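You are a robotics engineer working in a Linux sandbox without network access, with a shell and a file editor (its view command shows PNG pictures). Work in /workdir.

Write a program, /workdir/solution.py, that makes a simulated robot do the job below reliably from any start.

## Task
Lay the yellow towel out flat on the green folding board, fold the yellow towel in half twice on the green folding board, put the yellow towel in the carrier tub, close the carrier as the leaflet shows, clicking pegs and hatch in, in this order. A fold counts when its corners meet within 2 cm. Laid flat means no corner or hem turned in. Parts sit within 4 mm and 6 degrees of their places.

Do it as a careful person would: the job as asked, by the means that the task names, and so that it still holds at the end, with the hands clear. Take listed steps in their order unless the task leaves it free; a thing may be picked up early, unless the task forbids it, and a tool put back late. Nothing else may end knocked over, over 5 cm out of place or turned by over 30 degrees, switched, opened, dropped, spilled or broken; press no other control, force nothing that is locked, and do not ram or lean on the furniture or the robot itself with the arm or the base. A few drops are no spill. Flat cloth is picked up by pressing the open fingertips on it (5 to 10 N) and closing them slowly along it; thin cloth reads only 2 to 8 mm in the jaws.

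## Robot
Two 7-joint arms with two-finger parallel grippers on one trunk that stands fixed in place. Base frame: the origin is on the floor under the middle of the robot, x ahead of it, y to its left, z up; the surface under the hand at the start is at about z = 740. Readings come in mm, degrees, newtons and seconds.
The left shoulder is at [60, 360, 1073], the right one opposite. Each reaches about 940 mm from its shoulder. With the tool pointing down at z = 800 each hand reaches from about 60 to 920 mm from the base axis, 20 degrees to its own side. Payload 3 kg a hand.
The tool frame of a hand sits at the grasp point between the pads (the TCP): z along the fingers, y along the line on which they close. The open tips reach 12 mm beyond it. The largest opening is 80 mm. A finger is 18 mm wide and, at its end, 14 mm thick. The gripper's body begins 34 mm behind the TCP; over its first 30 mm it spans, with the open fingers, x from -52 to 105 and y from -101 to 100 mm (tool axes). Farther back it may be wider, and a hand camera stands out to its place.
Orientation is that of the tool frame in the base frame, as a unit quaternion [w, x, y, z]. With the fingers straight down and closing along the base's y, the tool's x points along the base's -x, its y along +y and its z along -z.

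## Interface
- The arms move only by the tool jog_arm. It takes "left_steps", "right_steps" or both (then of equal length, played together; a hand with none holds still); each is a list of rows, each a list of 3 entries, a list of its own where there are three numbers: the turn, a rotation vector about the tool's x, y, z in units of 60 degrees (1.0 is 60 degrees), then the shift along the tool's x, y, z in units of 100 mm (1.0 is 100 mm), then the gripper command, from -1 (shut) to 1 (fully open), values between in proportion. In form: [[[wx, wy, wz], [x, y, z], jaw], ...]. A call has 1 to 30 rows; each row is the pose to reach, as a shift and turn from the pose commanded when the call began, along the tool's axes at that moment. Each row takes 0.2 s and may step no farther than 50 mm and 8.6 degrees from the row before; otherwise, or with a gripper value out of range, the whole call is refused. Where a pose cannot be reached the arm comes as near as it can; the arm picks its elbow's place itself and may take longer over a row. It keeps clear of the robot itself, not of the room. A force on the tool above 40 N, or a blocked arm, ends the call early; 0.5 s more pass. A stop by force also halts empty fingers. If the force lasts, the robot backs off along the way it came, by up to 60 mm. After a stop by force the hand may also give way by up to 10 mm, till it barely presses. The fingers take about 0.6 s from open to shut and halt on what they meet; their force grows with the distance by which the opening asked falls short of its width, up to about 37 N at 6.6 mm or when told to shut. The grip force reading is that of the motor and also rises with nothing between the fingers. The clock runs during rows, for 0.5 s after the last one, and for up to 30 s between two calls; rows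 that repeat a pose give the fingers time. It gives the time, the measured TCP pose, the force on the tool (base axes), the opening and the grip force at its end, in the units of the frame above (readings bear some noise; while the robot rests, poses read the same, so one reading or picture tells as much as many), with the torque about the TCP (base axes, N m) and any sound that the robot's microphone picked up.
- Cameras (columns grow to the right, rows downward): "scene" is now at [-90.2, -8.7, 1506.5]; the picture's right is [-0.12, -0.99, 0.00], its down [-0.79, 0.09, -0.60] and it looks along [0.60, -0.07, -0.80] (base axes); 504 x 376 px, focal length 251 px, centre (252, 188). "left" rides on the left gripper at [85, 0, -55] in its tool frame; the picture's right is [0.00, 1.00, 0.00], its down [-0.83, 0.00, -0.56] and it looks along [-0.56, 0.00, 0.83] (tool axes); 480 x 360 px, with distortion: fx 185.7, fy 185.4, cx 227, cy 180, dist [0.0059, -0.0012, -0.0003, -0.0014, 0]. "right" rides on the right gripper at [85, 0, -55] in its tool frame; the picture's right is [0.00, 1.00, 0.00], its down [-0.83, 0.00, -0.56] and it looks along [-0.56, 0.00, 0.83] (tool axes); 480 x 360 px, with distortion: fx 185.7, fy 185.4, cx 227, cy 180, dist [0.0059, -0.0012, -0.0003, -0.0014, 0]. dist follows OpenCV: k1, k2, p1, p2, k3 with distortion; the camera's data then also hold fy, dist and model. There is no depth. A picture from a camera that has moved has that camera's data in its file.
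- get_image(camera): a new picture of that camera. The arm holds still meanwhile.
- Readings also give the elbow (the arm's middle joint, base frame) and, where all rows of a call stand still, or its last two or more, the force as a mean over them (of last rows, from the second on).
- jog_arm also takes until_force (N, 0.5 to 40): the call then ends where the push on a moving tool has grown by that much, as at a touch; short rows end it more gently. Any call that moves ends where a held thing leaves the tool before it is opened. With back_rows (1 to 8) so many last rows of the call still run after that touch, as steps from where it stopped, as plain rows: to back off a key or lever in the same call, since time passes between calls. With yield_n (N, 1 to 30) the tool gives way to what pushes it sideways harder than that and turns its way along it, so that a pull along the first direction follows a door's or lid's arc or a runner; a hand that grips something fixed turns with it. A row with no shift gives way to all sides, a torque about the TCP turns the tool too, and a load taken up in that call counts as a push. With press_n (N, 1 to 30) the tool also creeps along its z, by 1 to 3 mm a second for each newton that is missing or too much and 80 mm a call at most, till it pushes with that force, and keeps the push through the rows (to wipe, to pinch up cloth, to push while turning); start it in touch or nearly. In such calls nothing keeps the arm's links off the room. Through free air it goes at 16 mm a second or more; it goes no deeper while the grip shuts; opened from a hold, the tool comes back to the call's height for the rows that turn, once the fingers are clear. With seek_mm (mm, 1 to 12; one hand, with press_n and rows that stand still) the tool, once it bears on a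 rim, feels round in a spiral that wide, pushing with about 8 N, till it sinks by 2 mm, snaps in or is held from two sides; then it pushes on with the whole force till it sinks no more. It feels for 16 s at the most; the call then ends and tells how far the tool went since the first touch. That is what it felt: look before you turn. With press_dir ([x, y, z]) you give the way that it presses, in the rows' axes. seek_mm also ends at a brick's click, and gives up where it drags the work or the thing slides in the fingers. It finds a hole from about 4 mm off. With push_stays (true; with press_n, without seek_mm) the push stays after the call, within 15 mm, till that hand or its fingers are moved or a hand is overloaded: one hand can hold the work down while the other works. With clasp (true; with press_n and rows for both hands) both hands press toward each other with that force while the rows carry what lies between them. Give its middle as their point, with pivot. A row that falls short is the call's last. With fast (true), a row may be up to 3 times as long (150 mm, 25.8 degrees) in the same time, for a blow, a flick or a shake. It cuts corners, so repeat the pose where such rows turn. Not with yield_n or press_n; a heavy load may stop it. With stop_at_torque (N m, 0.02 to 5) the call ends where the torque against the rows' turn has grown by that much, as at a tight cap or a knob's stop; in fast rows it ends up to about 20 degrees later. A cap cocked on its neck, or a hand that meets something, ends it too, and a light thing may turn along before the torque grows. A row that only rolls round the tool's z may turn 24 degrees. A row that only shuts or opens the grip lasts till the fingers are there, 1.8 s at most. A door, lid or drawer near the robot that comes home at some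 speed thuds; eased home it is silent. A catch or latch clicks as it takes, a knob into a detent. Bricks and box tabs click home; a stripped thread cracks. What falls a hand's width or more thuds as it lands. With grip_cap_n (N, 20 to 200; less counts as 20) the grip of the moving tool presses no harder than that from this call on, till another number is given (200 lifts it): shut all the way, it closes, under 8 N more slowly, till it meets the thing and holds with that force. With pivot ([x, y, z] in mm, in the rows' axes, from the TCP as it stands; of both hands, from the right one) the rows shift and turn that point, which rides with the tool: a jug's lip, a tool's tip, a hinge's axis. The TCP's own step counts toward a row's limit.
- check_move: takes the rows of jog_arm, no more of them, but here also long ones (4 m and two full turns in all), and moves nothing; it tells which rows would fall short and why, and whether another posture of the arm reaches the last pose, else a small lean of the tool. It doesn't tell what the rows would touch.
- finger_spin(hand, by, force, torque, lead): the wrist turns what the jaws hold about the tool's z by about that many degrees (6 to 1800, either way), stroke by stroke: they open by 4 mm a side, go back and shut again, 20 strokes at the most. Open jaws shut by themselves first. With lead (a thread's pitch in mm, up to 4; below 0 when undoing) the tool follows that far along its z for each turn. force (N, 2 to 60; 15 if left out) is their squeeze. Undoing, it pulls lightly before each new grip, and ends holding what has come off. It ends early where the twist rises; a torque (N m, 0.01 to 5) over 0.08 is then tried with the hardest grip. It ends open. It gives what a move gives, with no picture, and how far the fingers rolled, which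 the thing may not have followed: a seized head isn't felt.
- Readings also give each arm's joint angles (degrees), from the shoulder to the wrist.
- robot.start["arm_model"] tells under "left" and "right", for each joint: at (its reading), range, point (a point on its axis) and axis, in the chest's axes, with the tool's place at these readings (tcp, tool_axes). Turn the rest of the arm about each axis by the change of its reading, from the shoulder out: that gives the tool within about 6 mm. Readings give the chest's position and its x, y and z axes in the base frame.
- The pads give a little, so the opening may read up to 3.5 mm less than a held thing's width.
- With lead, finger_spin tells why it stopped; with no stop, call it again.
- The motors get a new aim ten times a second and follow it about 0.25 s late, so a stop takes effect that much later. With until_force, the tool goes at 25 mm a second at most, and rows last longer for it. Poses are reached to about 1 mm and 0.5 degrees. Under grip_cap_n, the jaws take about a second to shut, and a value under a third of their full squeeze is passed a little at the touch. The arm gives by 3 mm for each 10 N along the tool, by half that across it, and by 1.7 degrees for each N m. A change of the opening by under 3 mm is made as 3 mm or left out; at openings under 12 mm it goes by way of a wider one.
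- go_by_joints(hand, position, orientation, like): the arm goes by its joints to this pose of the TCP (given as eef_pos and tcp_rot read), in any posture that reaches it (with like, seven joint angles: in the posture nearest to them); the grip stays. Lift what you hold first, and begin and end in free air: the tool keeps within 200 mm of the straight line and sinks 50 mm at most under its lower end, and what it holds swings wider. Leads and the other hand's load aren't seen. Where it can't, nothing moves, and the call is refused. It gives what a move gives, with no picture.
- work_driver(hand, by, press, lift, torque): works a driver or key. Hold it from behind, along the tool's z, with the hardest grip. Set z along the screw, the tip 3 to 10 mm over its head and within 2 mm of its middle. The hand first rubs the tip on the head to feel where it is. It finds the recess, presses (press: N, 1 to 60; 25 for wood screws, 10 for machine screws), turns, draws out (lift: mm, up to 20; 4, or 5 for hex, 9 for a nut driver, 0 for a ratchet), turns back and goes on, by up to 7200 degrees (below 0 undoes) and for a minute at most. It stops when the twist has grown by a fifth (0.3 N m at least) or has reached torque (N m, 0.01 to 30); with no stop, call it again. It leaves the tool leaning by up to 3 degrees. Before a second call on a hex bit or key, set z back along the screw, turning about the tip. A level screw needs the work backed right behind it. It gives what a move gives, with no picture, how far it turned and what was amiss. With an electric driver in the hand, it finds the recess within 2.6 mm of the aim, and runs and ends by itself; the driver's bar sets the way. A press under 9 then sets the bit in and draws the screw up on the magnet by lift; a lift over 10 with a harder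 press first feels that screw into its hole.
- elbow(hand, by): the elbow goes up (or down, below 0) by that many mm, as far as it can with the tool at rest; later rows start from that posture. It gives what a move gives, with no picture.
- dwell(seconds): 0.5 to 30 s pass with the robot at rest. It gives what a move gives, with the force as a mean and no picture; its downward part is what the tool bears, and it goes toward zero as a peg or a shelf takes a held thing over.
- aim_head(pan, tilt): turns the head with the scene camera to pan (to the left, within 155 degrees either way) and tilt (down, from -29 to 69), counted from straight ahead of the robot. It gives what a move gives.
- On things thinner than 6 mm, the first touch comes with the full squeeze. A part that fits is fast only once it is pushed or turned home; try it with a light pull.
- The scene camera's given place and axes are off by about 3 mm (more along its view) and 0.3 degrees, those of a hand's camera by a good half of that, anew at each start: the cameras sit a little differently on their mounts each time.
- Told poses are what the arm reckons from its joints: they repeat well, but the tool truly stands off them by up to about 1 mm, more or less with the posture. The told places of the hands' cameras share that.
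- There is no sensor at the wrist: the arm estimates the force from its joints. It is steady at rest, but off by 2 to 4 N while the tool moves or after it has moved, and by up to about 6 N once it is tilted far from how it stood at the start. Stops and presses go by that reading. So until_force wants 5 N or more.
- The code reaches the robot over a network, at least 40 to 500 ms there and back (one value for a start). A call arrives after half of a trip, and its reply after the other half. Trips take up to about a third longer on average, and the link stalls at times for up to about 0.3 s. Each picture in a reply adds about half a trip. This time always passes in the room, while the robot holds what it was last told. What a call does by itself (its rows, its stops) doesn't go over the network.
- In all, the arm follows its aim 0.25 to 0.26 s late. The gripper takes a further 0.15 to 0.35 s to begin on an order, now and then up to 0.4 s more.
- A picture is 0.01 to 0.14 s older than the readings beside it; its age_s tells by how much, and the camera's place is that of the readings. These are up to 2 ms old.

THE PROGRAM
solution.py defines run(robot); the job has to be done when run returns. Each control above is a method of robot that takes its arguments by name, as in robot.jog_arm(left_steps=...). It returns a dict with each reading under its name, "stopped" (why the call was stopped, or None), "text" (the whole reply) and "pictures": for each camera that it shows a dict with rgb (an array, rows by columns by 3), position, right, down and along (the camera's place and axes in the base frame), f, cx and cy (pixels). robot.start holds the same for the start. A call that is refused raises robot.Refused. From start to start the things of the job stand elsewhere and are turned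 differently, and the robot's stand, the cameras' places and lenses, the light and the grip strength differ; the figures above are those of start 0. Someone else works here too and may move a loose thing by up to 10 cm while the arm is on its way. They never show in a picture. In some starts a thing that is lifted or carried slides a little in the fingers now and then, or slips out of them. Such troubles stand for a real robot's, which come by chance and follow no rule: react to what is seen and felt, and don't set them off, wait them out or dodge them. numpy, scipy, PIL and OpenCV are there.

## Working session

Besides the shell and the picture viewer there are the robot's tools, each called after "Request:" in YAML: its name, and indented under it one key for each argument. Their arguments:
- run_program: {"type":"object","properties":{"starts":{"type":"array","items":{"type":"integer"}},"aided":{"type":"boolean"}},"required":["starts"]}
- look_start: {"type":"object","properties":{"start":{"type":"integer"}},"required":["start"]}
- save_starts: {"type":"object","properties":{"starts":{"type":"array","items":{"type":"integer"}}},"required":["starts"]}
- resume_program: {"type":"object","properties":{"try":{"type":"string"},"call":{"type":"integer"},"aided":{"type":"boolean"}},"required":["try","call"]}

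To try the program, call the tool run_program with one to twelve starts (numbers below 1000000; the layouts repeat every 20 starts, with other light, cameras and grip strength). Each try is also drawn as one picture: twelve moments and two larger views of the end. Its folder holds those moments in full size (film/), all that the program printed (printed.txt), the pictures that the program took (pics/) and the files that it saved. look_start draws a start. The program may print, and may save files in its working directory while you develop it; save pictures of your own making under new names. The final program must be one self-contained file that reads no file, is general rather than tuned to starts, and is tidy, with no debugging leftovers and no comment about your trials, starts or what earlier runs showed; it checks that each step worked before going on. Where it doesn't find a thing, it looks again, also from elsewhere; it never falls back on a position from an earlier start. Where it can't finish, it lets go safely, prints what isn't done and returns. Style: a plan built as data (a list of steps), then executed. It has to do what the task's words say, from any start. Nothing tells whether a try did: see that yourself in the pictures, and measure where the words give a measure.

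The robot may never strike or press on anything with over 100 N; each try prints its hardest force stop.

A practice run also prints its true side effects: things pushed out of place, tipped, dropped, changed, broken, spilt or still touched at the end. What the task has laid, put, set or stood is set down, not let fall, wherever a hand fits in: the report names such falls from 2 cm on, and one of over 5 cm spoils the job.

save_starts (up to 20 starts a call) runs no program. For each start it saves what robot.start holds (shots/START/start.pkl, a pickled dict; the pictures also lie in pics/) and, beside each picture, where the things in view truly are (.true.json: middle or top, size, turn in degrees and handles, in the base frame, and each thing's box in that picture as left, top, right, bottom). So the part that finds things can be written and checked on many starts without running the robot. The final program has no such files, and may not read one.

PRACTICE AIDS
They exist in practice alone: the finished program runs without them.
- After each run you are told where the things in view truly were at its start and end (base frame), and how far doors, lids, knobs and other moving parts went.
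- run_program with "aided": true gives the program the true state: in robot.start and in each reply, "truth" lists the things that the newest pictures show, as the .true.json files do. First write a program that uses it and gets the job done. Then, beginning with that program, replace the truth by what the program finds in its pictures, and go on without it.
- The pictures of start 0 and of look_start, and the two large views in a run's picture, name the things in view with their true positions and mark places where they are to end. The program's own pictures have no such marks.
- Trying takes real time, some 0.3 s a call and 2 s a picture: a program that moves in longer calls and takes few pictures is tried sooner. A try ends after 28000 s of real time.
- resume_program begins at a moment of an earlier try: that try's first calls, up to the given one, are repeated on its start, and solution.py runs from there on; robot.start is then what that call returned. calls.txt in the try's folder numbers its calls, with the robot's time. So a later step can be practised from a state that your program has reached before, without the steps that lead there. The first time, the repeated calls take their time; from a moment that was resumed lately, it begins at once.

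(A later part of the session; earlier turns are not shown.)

```bash
cd /workdir/dev && wc -l p*.py && cat build.sh devtail.py d6.py && cat p0_head.py p1_geometry.py p3_arm.py p4_robot.py
```

```text
   73 p0_head.py
   85 p1_geometry.py
  219 p2_camera.py
  129 p3_arm.py
  219 p4_robot.py
  262 p5_find.py
  464 p6_towel.py
  301 p7_parts.py
   85 p8_plan.py
 1837 total
cd /workdir/dev; cat p0_head.py p1_geometry.py p2_camera.py p3_arm.py p4_robot.py p5_find.py $(ls p[6-9]*.py 2>/dev/null) > k.py
[ -n "$1" ] && cat k.py devtail.py $1 > ../solution.py
printf '\ndef log(*a): print(*[np.round(x,1) if isinstance(x,(float,np.ndarray)) else x for x in a])\n' >> k.py


# ================================================================ development only
import pickle, time, traceback, builtins
def log(*a):
    with open('log.txt', 'a') as f:
        f.write(' '.join(np.array2string(x, precision=1, suppress_small=True, max_line_width=300, separator=',').replace(' ', '').replace('\n', '') if isinstance(x, np.ndarray) else f'{x:.1f}' if isinstance(x, float) else str(x) for x in a) + '\n')
class Spy:
    def __init__(s, robot):
        s.r, s.start, s.Refused, s.n, s.last, s.truth = robot, robot.start, robot.Refused, 0, robot.start, robot.start.get('truth')
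    def __getattr__(s, name):
        def call(**kw):
            s.n += 1
            try:
                r = getattr(s.r, name)(**kw)
            except s.Refused as e:
                log(f'#{s.n}', name, 'REFUSED', str(e)[:200]); raise
            if name == 'get_image':
                if 'truth' in r: s.truth = r['truth']
                p = dict(r['pictures'][kw['camera']]); p['rgb'] = cv2.imencode('.png', p['rgb'])[1]
                pickle.dump(dict(cam=kw['camera'], pic=p, truth=r.get('truth'), reading={k: v for k, v in s.last.items() if k not in ('pictures', 'truth', 'text')}), open(f'shot{s.n:03d}.pkl', 'wb'))
                log(f'#{s.n} picture', kw['camera'])
            elif 'time' in r:
                s.last = r
                hs = [kw['hand']] if 'hand' in kw else [h for h in HANDS if h + '_steps' in kw]
                extra = {k: v for k, v in kw.items() if k not in ('left_steps', 'right_steps', 'hand', 'position', 'orientation', 'like')}
                for h in hs:
                    log(f'#{s.n} t{r["time"]:.0f}', name[:3], h[0], np.array(r[h + '_eef_pos']), 'F', np.array(r[h + '_contact_force']).round().astype(int), 'op', r[h + '_opening'], 'g', round(r[h + '_gripper_force']), 'J', np.round(r[h + '_joint angles']).astype(int), ('like %s' % np.round(kw['like']).astype(int).tolist()) if 'like' in kw and np.abs(np.array(kw['like']) - r[h + '_joint angles']).max() > 8 else '', extra or '')
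                for l in r['text'].split('\n'):
                    if not l.startswith(('left_', 'right_', 'chest', 'head', 'time', 'left joints', 'right joints', 'truth', 'stops so far')): log('    |', l[:260])
            return r
        return call
    def true(s, name):
        t = [x for x in s.truth or [] if x['name'] == name]
        t = [x for x in t if 'centre' in x] or [dict(x, centre=x['top']) for x in t]
        return t or [x for x in s.start.get('truth') or [] if x['name'] == name and 'centre' in x]
    def towel(s):
        t = [x for x in s.truth or [] if x['name'] == 'yellow towel' and 'own_corners' in x]
        if t:
            C = np.array(t[0]['own_corners']); d = lambda i, j: round(float(np.linalg.norm((C[i] - C[j])[:2])), 1)
            g = max(d(i, j) for i in range(4) for j in range(4)); I = lambda v: v.round().astype(int)
            if g < 80: log('   TRUE4 BL', I(C[1]), 'TL', I(C[2] - C[1]), 'TR', I(C[3] - C[1]), 'BR', I(C[0] - C[1]), 'GAP', g)
            elif d(1, 2) < 80: log('   TRUE2 B', I(C[[1, 0], :2]), 'T-B', I((C[[2, 3]] - C[[1, 0]])[:, :2]))
            else: log('   TRUE1', I(C[[2, 3, 0, 1], :2]), 'z', C[2, 2], t[0]['top_z'], t[0]['lies_open'] * 100)
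MODEL = {'left': {'at': [4.62, 5.75, 3.71, 122.81, -0.43, 51.37, 8.68], 'range': [[-164.0, 164.0], [-99.0, 99.0], [-164.0, 164.0], [6.0, 174.0], [-164.0, 164.0], [-33.0, 179.0], [-209.0, 119.0]], 'point': [[60.0, 360.0, 0.0], [60.0, 360.0, 0.0], [91.6, 357.4, 314.4], [172.8, 345.5, 306.2], [520.6, 293.5, 131.4], [520.6, 293.5, 131.4], [607.8, 280.3, 24.5]], 'axis': [[0.0, 0.0, -1.0], [0.0806, 0.9967, 0.0], [-0.0999, 0.0081, -0.995], [0.1447, 0.9895, -0.0065], [-0.7732, 0.1172, 0.6232], [0.1494, 0.9888, -0.0006], [-0.0013, 0.0008, 1.0]], 'slides': [False, False, False, False, False, False, False], 'tcp': [607.9, 280.2, -75.5], 'tool_axes': [[-1.0, -0.0015, -0.0013], [-0.0015, 1.0, -0.0008], [0.0013, -0.0008, -1.0]]}, 'right': {'at': [15.6, 4.52, 5.15, 116.25, -0.47, 59.26, 20.98], 'range': [[-164.0, 164.0], [-99.0, 99.0], [-164.0, 164.0], [6.0, 174.0], [-164.0, 164.0], [-33.0, 179.0], [-209.0, 119.0]], 'point': [[60.0, -360.0, 0.0], [60.0, -360.0, 0.0], [84.0, -353.3, 315.0], [160.9, -324.1, 308.6], [508.6, -191.5, 183.1], [508.6, -191.5, 183.1], [590.8, -160.0, 76.1]], 'axis': [[0.0, 0.0, 1.0], [-0.2689, 0.9632, 0.0], [0.0758, 0.0212, 0.9969], [-0.3541, 0.9352, 0.0071], [0.8025, 0.3077, -0.5113], [-0.358, 0.9337, 0.0], [-0.0001, -0.0001, -1.0]], 'slides': [False, False, False, False, False, False, False], 'tcp': [590.8, -160.0, -23.9], 'tool_axes': [[-1.0, 0.0, 0.0001], [0.0, 1.0, -0.0001], [-0.0001, -0.0001, -1.0]]}}
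def resumed(robot):
    """Hands etc. for a resumed try; things from the truth."""
    robot = Spy(robot)
    r = robot.dwell(seconds=0.5); robot.start = dict(r, arm_model=MODEL)
    H = Hands(robot); E = Eyes(robot, H)
    for h in HANDS: H.grip[h] = min(80, max(0, round(H.opening(h))))
    return robot, H, E, Towel(H, E), Parts(H, E)
NAMES = {'cover': 'carrier cover', 'tub': 'carrier tub', 'peg': 'cover peg', 'hatch': 'feeding hatch', 'bottle': 'drinking bottle'}
def report(robot, H, *names):
    for n in names:
        log('   TRUE', n, *[np.round(t['centre']).astype(int) for t in robot.true(NAMES[kind_of(n)])])
NAMES = {'cover': 'carrier cover', 'tub': 'carrier tub', 'peg': 'cover peg', 'hatch': 'feeding hatch', 'bottle': 'drinking bottle'}
def run(robot):
    robot = Spy(robot); job = Job(robot)
    left = job.execute(PLAN)
    if left and len(left) > 6:
        log('NOT DONE', left[0].words); left = job.execute(PLAN[-6:])
    log('END', robot.n, robot.last['time'], [s.words for s in left])
    print(len(left), 'steps left')
"""Fold the towel twice, lay it in the tub and close the carrier as the leaflet shows.

Lengths are in mm, angles in degrees, forces in newtons; poses are 4 x 4 frames.
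"""
import collections
import itertools

import cv2
import numpy as np
from scipy.optimize import least_squares, minimize
from scipy.spatial.transform import Rotation

X, Y, Z = np.eye(3)
LEFT, RIGHT = HANDS = ('left', 'right')
SIDE = {LEFT: 1, RIGHT: -1}
OTHER = {LEFT: RIGHT, RIGHT: LEFT}

# The robot.
TIP = 12.0
OPEN = 80.0
CAMERA_AT = np.array([85.0, 0.0, -55.0])
CAMERA_LEAN = 34.2
PAD_MIDDLE = (0.4, 5.0, 1.9)
ELBOW_RANGE = (32.0, 166.0)
JOINT_ROOM = 22.0
OTHER_SHOULDER_ROOM = 275.0
POSTURES = ((0, 15, 0, 120, 0, 50, -45), (45, 25, -55, 120, 25, 50, -45), (-45, 25, 55, 120, -25, 50, -45),
            (-45, 10, 55, 155, 140, -10, -130), (25, 10, -45, 158, -125, -10, 90),
            (-60, 8, 50, 160, -140, 0, -60), (60, 8, -50, 160, 140, 0, -100))
NO_LOAD = np.empty((0, 4))
CRUISE = 900.0
DETOURS = ((520, 300, 1060, 0), (430, 290, 1000, 0), (450, 650, 1050, 40))

# The large things: each frame lies in the middle of the underside, with x along the table's depth once in place.
TABLE = 740.0
BOARD_TOP = TABLE + 16
PLATE = 73.0
SEAT = 53.0
COVER_LEVELS = (TABLE, BOARD_TOP, TABLE + SEAT)
SHEET = (420.0, 300.0)
SHEET_LEAN = 28.0

# The small parts are turned bodies, as (z, radius); each frame lies in the middle of what the jaws take.
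PROFILES = {
    'peg': ((-26.5, 2.5), (-24.5, 4), (-8.5, 4), (-8.5, 10), (8.5, 10)),
    'hatch': ((-19.5, 23), (-12.7, 23), (-12.7, 28), (-9.7, 28), (-9.7, 10), (8, 10)),
    'bottle': ((-60, 3), (-43, 3), (-43, 13), (-32, 13), (-32, 17), (32, 17)),
}
RADII = {'peg': 10.0, 'hatch': 10.0, 'bottle': 17.0}

# Boxes that hold each thing, by two corners.
SHAPES = {
    'board': [((-150, -205, 0), (150, 205, 16))],
    'tub': [((-128, -98, 0), (128, 98, 62)), ((-159, -16, 38), (159, 16, 53))],
    'cover': [((-128, -98, 0), (128, 98, PLATE)), ((-132, -102, 0), (132, 102, 13)),
              ((-159, -16, 0), (159, 16, 8.5)), ((-7, -35, PLATE), (7, 35, 110))],
    'leaflet': [((0, -210, -45), (300, 210, 1)), ((140, -210, -90), (300, 210, 0))],
    'peg-block': [((-50, -28, 0), (50, 28, 22))],
    'bottle-block': [((-70, -32, 0), (70, 32, 22)), ((-52, -18, 0), (52, 18, 34))],
    'peg': [((-10, -10, -8.5), (10, 10, 8.5)), ((-4, -4, -26.5), (4, 4, 0))],
    'hatch': [((-26, -26, -19.5), (26, 26, -8)), ((-10, -10, -8), (10, 10, 8))],
    'bottle': [((-17, -17, -43), (17, 17, 32)), ((-4, -4, -60), (4, 4, 0))],
}

# Colours as log(red / green), log(blue / green) under white light.
COLOURS = {'red': (1.0, -0.7), 'blue': (-0.62, 0.33), 'lime': (-0.66, -0.72), 'green': (-0.39, -0.13),
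           'wood': (0.2, -0.42), 'yellow': (0.28, -1.2), 'pale': (-0.115, 0.07)}


class Trouble(Exception):
    """A try at a step did not work."""


# ---------------------------------------------------------------- geometry

def unit(vector):
    vector = np.asarray(vector, float)
    return vector / np.linalg.norm(vector, axis=-1, keepdims=True)


def turn(axis, degrees):
    return Rotation.from_rotvec(unit(axis) * np.radians(degrees)).as_matrix()


def heading(vector):
    return np.degrees(np.arctan2(vector[1], vector[0]))


def toward(degrees):
    return np.array([np.cos(np.radians(degrees)), np.sin(np.radians(degrees)), 0.0])


def wrap(degrees, period=360):
    return (degrees + period / 2) % period - period / 2


def at_height(point, z):
    return np.array([point[0], point[1], z], float)


def span(a, b):
    """Level distance between two points."""
    return float(np.hypot(a[0] - b[0], a[1] - b[1]))


def tool(yaw=0.0, pitch=0.0, roll=0.0):
    """Fingers down with the camera behind them, facing yaw; pitch points them forward."""
    return turn(Z, yaw) @ turn(Y, -pitch) @ turn(X, roll) @ np.diag([-1.0, 1.0, -1.0])


def frame(position, rotation=np.eye(3)):
    pose = np.eye(4)
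    pose[:3, :3], pose[:3, 3] = rotation, position
    return pose


def level(x, y, z, yaw):
    return frame([x, y, z], turn(Z, yaw))


def shifted(pose, by):
    return frame(pose[:3, 3] + by, pose[:3, :3])


def backed(pose, distance):
    return shifted(pose, -distance * pose[:3, 2])


def carry(pose, points):
    """Points of a frame, in the frame above it."""
    return np.asarray(points, float) @ pose[:3, :3].T + pose[:3, 3]


def rotation_vectors(matrices):
    """Axis times angle, in radians, for many rotations."""
    axes = (matrices - matrices.transpose(0, 2, 1))[:, [2, 0, 1], [1, 2, 0]]
    sines = np.linalg.norm(axes, axis=1) + 1e-12
    return axes * (np.arctan2(sines, np.trace(matrices, axis1=1, axis2=2) - 1) / sines)[:, None]


def angle_between(a, b):
    return np.degrees(Rotation.from_matrix(a[:3, :3].T @ b[:3, :3]).magnitude())


def blend(a, b, share):
    swing = Rotation.from_matrix(a[:3, :3].T @ b[:3, :3]).as_rotvec()
    return frame(a[:3, 3] + (b[:3, 3] - a[:3, 3]) * share,
                 a[:3, :3] @ Rotation.from_rotvec(swing * share).as_matrix())


def lattice(*values):
    return np.array(list(itertools.product(*values)), float)


def kind_of(name):
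    return name.split()[0]


# ---------------------------------------------------------------- arms and obstacles

class Arm:
    """Kinematics of one arm, for many postures at once."""

    def __init__(self, model, chest):
        self.zero = np.array(model['at'], float)
        self.low, self.high = np.array(model['range'], float).T
        self.low[3], self.high[3] = ELBOW_RANGE
        self.points = carry(chest, model['point'])
        self.axes = unit(model['axis']) @ chest[:3, :3].T
        axes = Rotation.from_matrix(np.array(model['tool_axes'], float).T).as_matrix()
        self.tool = chest @ frame(model['tcp'], axes)

    def forward(self, angles):
        """Tool poses, and a point and the axis of each joint."""
        moved = np.tile(np.eye(4), (len(angles), 1, 1))
        points, axes = [], []
        for point, axis, angle in zip(self.points, self.axes, np.radians(angles - self.zero).T):
            points.append(moved[:, :3, :3] @ point + moved[:, :3, 3])
            axes.append(moved[:, :3, :3] @ axis)
            skew = np.cross(np.eye(3), axis)
            joint = np.tile(np.eye(4), (len(angles), 1, 1))
            joint[:, :3, :3] += (np.sin(angle)[:, None, None] * skew
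                                 + (1 - np.cos(angle))[:, None, None] * (skew @ skew))
            joint[:, :3, 3] = point - joint[:, :3, :3] @ point
            moved = moved @ joint
        return moved @ self.tool, np.stack(points, 1), np.stack(axes, 1)

    def strain(self, angles):
        """How awkward postures are, and the slope of that."""
        under = np.clip(1 - (angles - self.low) / JOINT_ROOM, 0, None)
        over = np.clip(1 - (self.high - angles) / JOINT_ROOM, 0, None)
        twist = np.array([0, 0, 0.4, 0, 0.2, 0, 0]) / 90 ** 2
        cost = (2 * under ** 2 + 2 * over ** 2 + twist * angles ** 2).sum(1)
        return cost, 4 * (over - under) / JOINT_ROOM + 2 * twist * angles

    def refine(self, poses, angles, rounds=12, free_roll=False):
        """Postures near the given ones that reach the poses, and their strain."""
        low, high = self.low + 1, self.high - 1
        if free_roll:
            low[6], high[6] = -np.inf, np.inf
        for count in range(rounds):
            reached, points, axes = self.forward(angles)
            swing = poses[:, :3, :3] @ reached[:, :3, :3].transpose(0, 2, 1)
            error = np.hstack([(poses[:, :3, 3] - reached[:, :3, 3]) / 200, rotation_vectors(swing)])
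            levers = np.cross(axes, reached[:, None, :3, 3] - points) / 200
            jacobian = np.concatenate([levers, axes], 2).transpose(0, 2, 1)
            ease = np.zeros_like(angles)
            if not free_roll and count < rounds - 3:
                ease = np.clip(-2.0 * self.strain(angles)[1], -0.15, 0.15)
            rest = error[..., None] - jacobian @ ease[..., None]
            gram = jacobian @ jacobian.transpose(0, 2, 1) + 0.004 * np.eye(6)
            step = ease + (jacobian.transpose(0, 2, 1) @ np.linalg.solve(gram, rest))[..., 0]
            step /= np.maximum(1, np.abs(step).max(1, keepdims=True) / 0.6)
            angles = np.clip(angles + np.degrees(step), low, high)
        apart = np.linalg.norm(points[:, 4] - self.points[1] * [1, -1, 1], axis=1) - OTHER_SHOULDER_ROOM
        reaches = (np.linalg.norm(error, axis=1) < 0.004) & (apart > 0)
        return angles, np.where(reaches, self.strain(angles)[0] + np.clip(1 - apart / 25, 0, 1) ** 2, np.inf)

    def postures(self, poses):
        """From each of the usual postures in turn, one that reaches each pose, and its strain."""
        out = poses[:, :3, 3] - self.points[0]
        facing = np.degrees(np.arctan2(out[:, 1], out[:, 0])) * np.sign(self.axes[0, 2])
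< truncated lines 301-303 >
...argets, seeds, 8, free_roll=True)
        middle = (self.low[6] + self.high[6]) / 2
        angles[:, 6] = middle + wrap(angles[:, 6] - middle)
        return self.refine(targets, angles, 20)

    def solve(self, poses):
        """The easiest posture for each pose, and its strain (infinite out of reach)."""
        return easiest(*self.postures(np.asarray(poses)))

    def links(self, angles):
        """Tool poses, and balls (x, y, z, radius) that hold the forearm and the wrist."""
        poses, points, _ = self.forward(angles)
        shares = np.linspace(0, 1, 6)[None, :, None]
        centres = points[:, 3, None] * (1 - shares) + points[:, 4, None] * shares
        return poses, np.concatenate([centres, np.full((len(angles), 6, 1), 68.0)], 2)


def easiest(angles, costs):
    """Of the postures found for each pose, the one that costs least."""
    costs = costs.reshape(len(POSTURES), -1)
    return angles.reshape(*costs.shape, 7)[costs.argmin(0), np.arange(costs.shape[1])], costs.min(0)


def hand_balls(opening, margin=0.0):
    """The hand as balls (x, y, z, radius) in the tool frame; the fingertips get no margin."""
    half = opening / 2
    tips = [lattice([-8, 8], side * (half + np.array([1, 13])), [0, 11], [1]) for side in (-1, 1)]
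    parts = [lattice([-11, 11], side * (half + np.array([out - 10, out])), [z], [1])
             for side in (-1, 1) for out, z in ((21, -12), (29, -24))]
    parts += [lattice([-14, 14], np.linspace(-92, 92, 15), [-40], [6]),
              lattice([-14, 14], np.linspace(-96, 96, 9), [-56], [8]),
              lattice([-22, 22], np.linspace(-90, 90, 7), [-80, -100], [11]),
              lattice([-49, -31], [-12, 12], [-48, -63, -78], [4]),
              lattice([0], [0], [-125, -160, -200], [50]),
              lattice([0], [0], [-240], [55])]
    parts += [lattice([x], [-11, 11], [z], [3]) for x, z in ((93, -50), (76, -62), (108, -68), (92, -80), (52, -82))]
    return np.vstack([np.vstack(tips), np.vstack(parts) + [0, 0, 0, margin]])


def box(pose, low, high):
    """An obstacle from two corners in a thing's frame: the way into its axes, and its half sizes."""
    low, high = np.array(low, float), np.array(high, float)
    return np.linalg.inv(pose @ frame((low + high) / 2)), (high - low) / 2


def clearance(balls, boxes):
    """Least distance from each set of balls to the boxes."""
    least = np.full(len(balls), np.inf)
    centres = balls[..., :3].reshape(-1, 3).T
    for inward, half in boxes:
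        beyond = np.abs(inward[:3, :3] @ centres + inward[:3, 3:]) - half[:, None]
        distance = np.sqrt((np.maximum(beyond, 0) ** 2).sum(0)) + np.minimum(beyond.max(0), 0)
        least = np.minimum(least, (distance.reshape(balls.shape[:2]) - balls[..., 3]).min(1))
    return least


def posed(balls, poses):
    """Balls of the tool frame in the base frame, for each tool pose."""
    poses = np.asarray(poses)
    centres = balls[:, :3] @ poses[:, :3, :3].transpose(0, 2, 1) + poses[:, None, :3, 3]
    return np.concatenate([centres, np.broadcast_to(balls[:, 3:], centres.shape[:2] + (1,))], 2)


# ---------------------------------------------------------------- moving

class Hands:
    """The two arms, moved in absolute poses and kept clear of the known things."""

    def __init__(self, robot):
        self.robot = robot
        self.reading = robot.start
        chest = frame(self.reading['chest position'], np.array(self.reading['chest axes'], float).T)
        self.arms = {hand: Arm(self.reading['arm_model'][hand], chest) for hand in HANDS}
        self.grip = dict.fromkeys(HANDS, OPEN)
        self.load = dict.fromkeys(HANDS, NO_LOAD)
        self.things = {}
        self.heard = ''

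    def pose(self, hand):
        w, x, y, z = self.reading[hand + '_tcp_rot']
        return frame(self.reading[hand + '_eef_pos'], Rotation.from_quat([x, y, z, w]).as_matrix())

    def angles(self, hand):
        return np.array(self.reading[hand + '_joint angles'], float)

    def opening(self, hand):
        return self.reading[hand + '_opening']

    def force(self, hand):
        return np.array(self.reading[hand + '_contact_force'], float)

    def free(self):
        return [hand for hand in HANDS if not len(self.load[hand])]

    def obstacles(self, without=()):
        boxes = [box(frame([0, 0, TABLE]), (230, -1500, -100), (1500, 1500, 0))]
        for name, pose in self.things.items():
            if name not in without:
                boxes += [box(pose, *corners) for corners in SHAPES[kind_of(name)]]
        return boxes

    def room(self, hand, angles, opening, without=(), load=None, margin=0.0):
        """Least distance of arm, hand and load from the obstacles, for each posture."""
        poses, links = self.arms[hand].links(angles)
        balls = np.vstack([hand_balls(opening, margin), self.load[hand] if load is None else load])
        return clearance(np.concatenate([posed(balls, poses), links], 1), self.obstacles(without))

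    def rate(self, hand, courses, opening, without=()):
        """How awkward and how tight each course of poses is for the empty hand, and the posture to begin it in."""
        courses = np.asarray(courses)
        first, costs = self.arms[hand].postures(courses[:, 0])
        usable = np.flatnonzero(np.isfinite(costs))
        angles, room = first[usable], np.inf
        for poses in courses[usable % len(courses)].transpose(1, 0, 2, 3):
            angles, strain = self.arms[hand].refine(poses, angles)
            costs[usable] = np.maximum(costs[usable], strain)
            room = np.minimum(room, self.room(hand, angles, opening, without, NO_LOAD, 16))
        costs[usable] += np.where(room < -14.5, np.inf, np.clip(-room, 0, None) ** 2 / 100)
        return easiest(first, costs)[::-1]

    def choose(self, hands, courses, opening, prices=0.0):
        """The best of some courses: the hand, the course's number and the posture to begin it in."""
        rated = {hand: self.rate(hand, courses, opening) for hand in hands}
        cost, hand, number = min((cost, hand, number) for hand in hands
                                 for number, cost in enumerate(rated[hand][0] + prices))
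        if cost > 1.5: log('CHOOSE', hand, number, cost)
        if not np.isfinite(cost):
            raise Trouble(f'there is no room to work at {courses[0][0][:3, 3].round()}')
        return hand, number, rated[hand][1][number]

    def follow(self, paths, **options):
        """Play rows of (pose, opening) for one or both hands; tells why it stopped, if it did."""
        count = len(next(iter(paths.values())))
        origins = {hand: self.pose(hand) for hand in paths}
        for first in range(0, count, 30):
            steps = {}
            for hand, path in paths.items():
                rows = path[first:first + 30]
                local = np.linalg.inv(origins[hand]) @ np.array([pose for pose, _ in rows])
                turns = np.degrees(Rotation.from_matrix(local[:, :3, :3]).as_rotvec()) / 60
                steps[hand + '_steps'] = [[spin.tolist(), (pose[:3, 3] / 100).tolist(), 2 * float(opening) / OPEN - 1]
                                          for spin, pose, (_, opening) in zip(turns, local, rows)]
                origins[hand], self.grip[hand] = rows[-1]
            self.reading = self.robot.jog_arm(**steps, **options)
            self.heard += str(self.reading.get('heard') or '')
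            if self.reading['stopped']:
                return self.reading['stopped']
        return None

    def through(self, ways, step=40.0, opening=None, hold=0, **options):
        """Go along straight lines through lists of poses, the hands keeping pace."""
        here = {hand: self.pose(hand) for hand in ways}
        paths = {hand: [] for hand in ways}
        for goals in zip(*ways.values()):
            legs = list(zip(ways, goals))
            count = int(max(max(np.linalg.norm(goal[:3, 3] - here[hand][:3, 3]) / step,
                                angle_between(here[hand], goal) / 8) for hand, goal in legs)) + 1
            for hand, goal in legs:
                grip = self.grip[hand] if opening is None else opening
                paths[hand] += [(blend(here[hand], goal, (row + 1) / count), grip) for row in range(count)]
                here[hand] = goal
        return self.follow({hand: path + path[-1:] * hold for hand, path in paths.items()}, **options)

    def move(self, hand, *poses, within=6.0, **options):
        """Go through the poses; being stopped on the way or falling short is trouble."""
        stopped = self.through({hand: poses}, **options)
        if stopped or np.linalg.norm((self.pose(hand) - poses[-1])[:3, 3]) > within:
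            raise Trouble(f"the {hand} hand was {stopped or 'at the end of its reach'}")

    def jaws(self, hands, *openings, **options):
        return self.follow({hand: [(self.pose(hand), opening) for opening in openings] for hand in hands}, **options)

    def swing(self, hand, pose, angles, halvings=3):
        """Go by the joints to a pose in a given posture; in two halves where the way bends much or is refused."""
        postures = np.linspace(self.angles(hand), angles, 9)
        path = self.arms[hand].forward(postures)[0]
        bow = path[:, :3, 3] - np.linspace(path[0], path[-1], 9)[:, :3, 3]
        if not halvings or np.linalg.norm(bow, axis=1).max() < 190 and path[:, 2, 3].min() > path[::8, 2, 3].min() - 40:
            x, y, z, w = Rotation.from_matrix(pose[:3, :3]).as_quat()
            try:
                self.reading = self.robot.go_by_joints(hand=hand, position=pose[:3, 3].tolist(),
                                                       orientation=[w, x, y, z], like=angles.tolist())
                if self.reading['stopped']:
                    raise Trouble(f"the {hand} hand was {self.reading['stopped']}")
                return
            except self.robot.Refused:
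                if not halvings:
                    raise
        self.swing(hand, path[4], postures[4], halvings - 1)
        self.swing(hand, pose, angles, halvings - 1)

    def rises(self, hand, pose, posture):
        """The free poses straight above one, each with its price and its posture."""
        lifts = np.arange(0, max(1100 - pose[2, 3], 1), 17.0)
        poses = np.array([shifted(pose, lift * Z) for lift in lifts])
        postures, strain = self.arms[hand].refine(poses, np.tile(posture, (len(lifts), 1)), 8)
        postures[0], strain[0] = posture, 0
        room = self.room(hand, postures, self.grip[hand])
        fine = np.logical_and.accumulate(room >= min(room[0], 5) - 2) & np.isfinite(strain)
        price = lifts + 4 * np.clip(CRUISE - poses[:, 2, 3], 0, None)
        return list(zip(price[fine], poses[fine], postures[fine]))

    def route(self, hand, goal, angles):
        """A clear swing to above a goal, roomy and short if may be: where to leave, where to arrive and how."""
        pairs = sorted(itertools.product(self.rises(hand, self.pose(hand), self.angles(hand))[::2],
                                         self.rises(hand, goal, angles)), key=lambda pair: pair[0][0] + pair[1][0])
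        count = np.arange(24)
        for (gain, slack), ((_, leave, first), (_, arrive, last)) in itertools.product(((6, 2), (0, 6)), pairs):
            room = self.room(hand, np.linspace(first, last, len(count)), self.grip[hand])
            need = np.minimum(room[0] + gain * count, room[-1] + gain * count[::-1]) - slack
            if (room >= np.clip(need, 4, 30)).all():
                return leave, arrive, last
        return None

    def cross(self, hand, goal, angles=None):
        """Go up, across by the joints, and down to a pose; tells whether there was a way."""
        strain = 0
        if angles is None:
            (angles,), (strain,) = self.arms[hand].solve([goal])
        route = np.isfinite(strain) and self.route(hand, goal, angles)
        if not route:
            return False
        leave, arrive, last = route
        if leave[2, 3] > self.pose(hand)[2, 3] + 3:
            self.move(hand, leave, within=40)
        try:
            self.swing(hand, arrive, last)
        except self.robot.Refused:
            log('   refused', arrive[:3, 3], last.round())
            return False
        if arrive[2, 3] > goal[2, 3] + 1:
            self.move(hand, goal, step=30)
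        return True

    def lift_off(self):
        """Raise the hands that are down among the things."""
        for hand in HANDS:
            if self.pose(hand)[2, 3] < CRUISE:
                self.through({hand: [shifted(self.pose(hand), 30 * Z)]}, step=10)

    def rest_pose(self, hand):
        return frame([160, 960 * SIDE[hand], 1080], tool(80 * SIDE[hand]))

    def park(self, hand):
        if np.linalg.norm(self.pose(hand)[:3, 3] - self.rest_pose(hand)[:3, 3]) > 20:
            self.travel(hand, self.rest_pose(hand), alone=False)

    def travel(self, hand, goal, angles=None, opening=None, alone=True):
        """Go through free air to a pose, if need be by way of a place above the table."""
        if alone:
            self.park(OTHER[hand])
        if opening is not None and abs(opening - self.grip[hand]) > 1:
            self.jaws([hand], opening)
        detours = [frame([x, y * SIDE[hand], z], tool(yaw * SIDE[hand])) for x, y, z, yaw in DETOURS]
        for detour in [None, *detours]:
            if (detour is None or self.cross(hand, detour)) and self.cross(hand, goal, angles):
                return
        raise Trouble(f'the {hand} hand finds no way to {goal[:3, 3].round()}')

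    def viewpoint(self, target, distance, hands=HANDS, slant=0.0, without=(), yaws=range(-180, 180, 30)):
        """The hand, pose and posture that best show the target from that far, near that slant."""
        choices = lattice(yaws, (0, 17, CAMERA_LEAN, 50))
        poses, eyes = [], []
        for facing, lean in choices:
            rotation = tool(facing, lean - CAMERA_LEAN)
            eyes.append(target - distance * tool(facing, lean)[:, 2])
            poses.append(frame(eyes[-1] - rotation @ CAMERA_AT, rotation))
        sight = target + np.linspace(0.25, 1, 12)[None, :, None] * (np.array(eyes) - target)[:, None]
        hidden = clearance(np.dstack([sight, np.full(sight.shape[:2], 15.0)]), self.obstacles(without)[1:]) < 0
        price = np.abs(choices[:, 0]) / 150 + np.abs(choices[:, 1] - slant) / 30 + 5 * hidden
        best = []
        for hand in hands:
            angles, strain = self.arms[hand].solve(poses)
            cost = price + strain + np.where(self.room(hand, angles, OPEN) < 20, np.inf, 0)
            cost += span(self.pose(hand)[:3, 3], target) / 1500
            best.append((cost.min(), hand, poses[cost.argmin()], angles[cost.argmin()]))
        cost, hand, pose, angles = min(best, key=lambda choice: choice[0])
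        if not np.isfinite(cost):
            raise Trouble(f'no hand can look at {np.round(target)}')
        return hand, pose, angles
```

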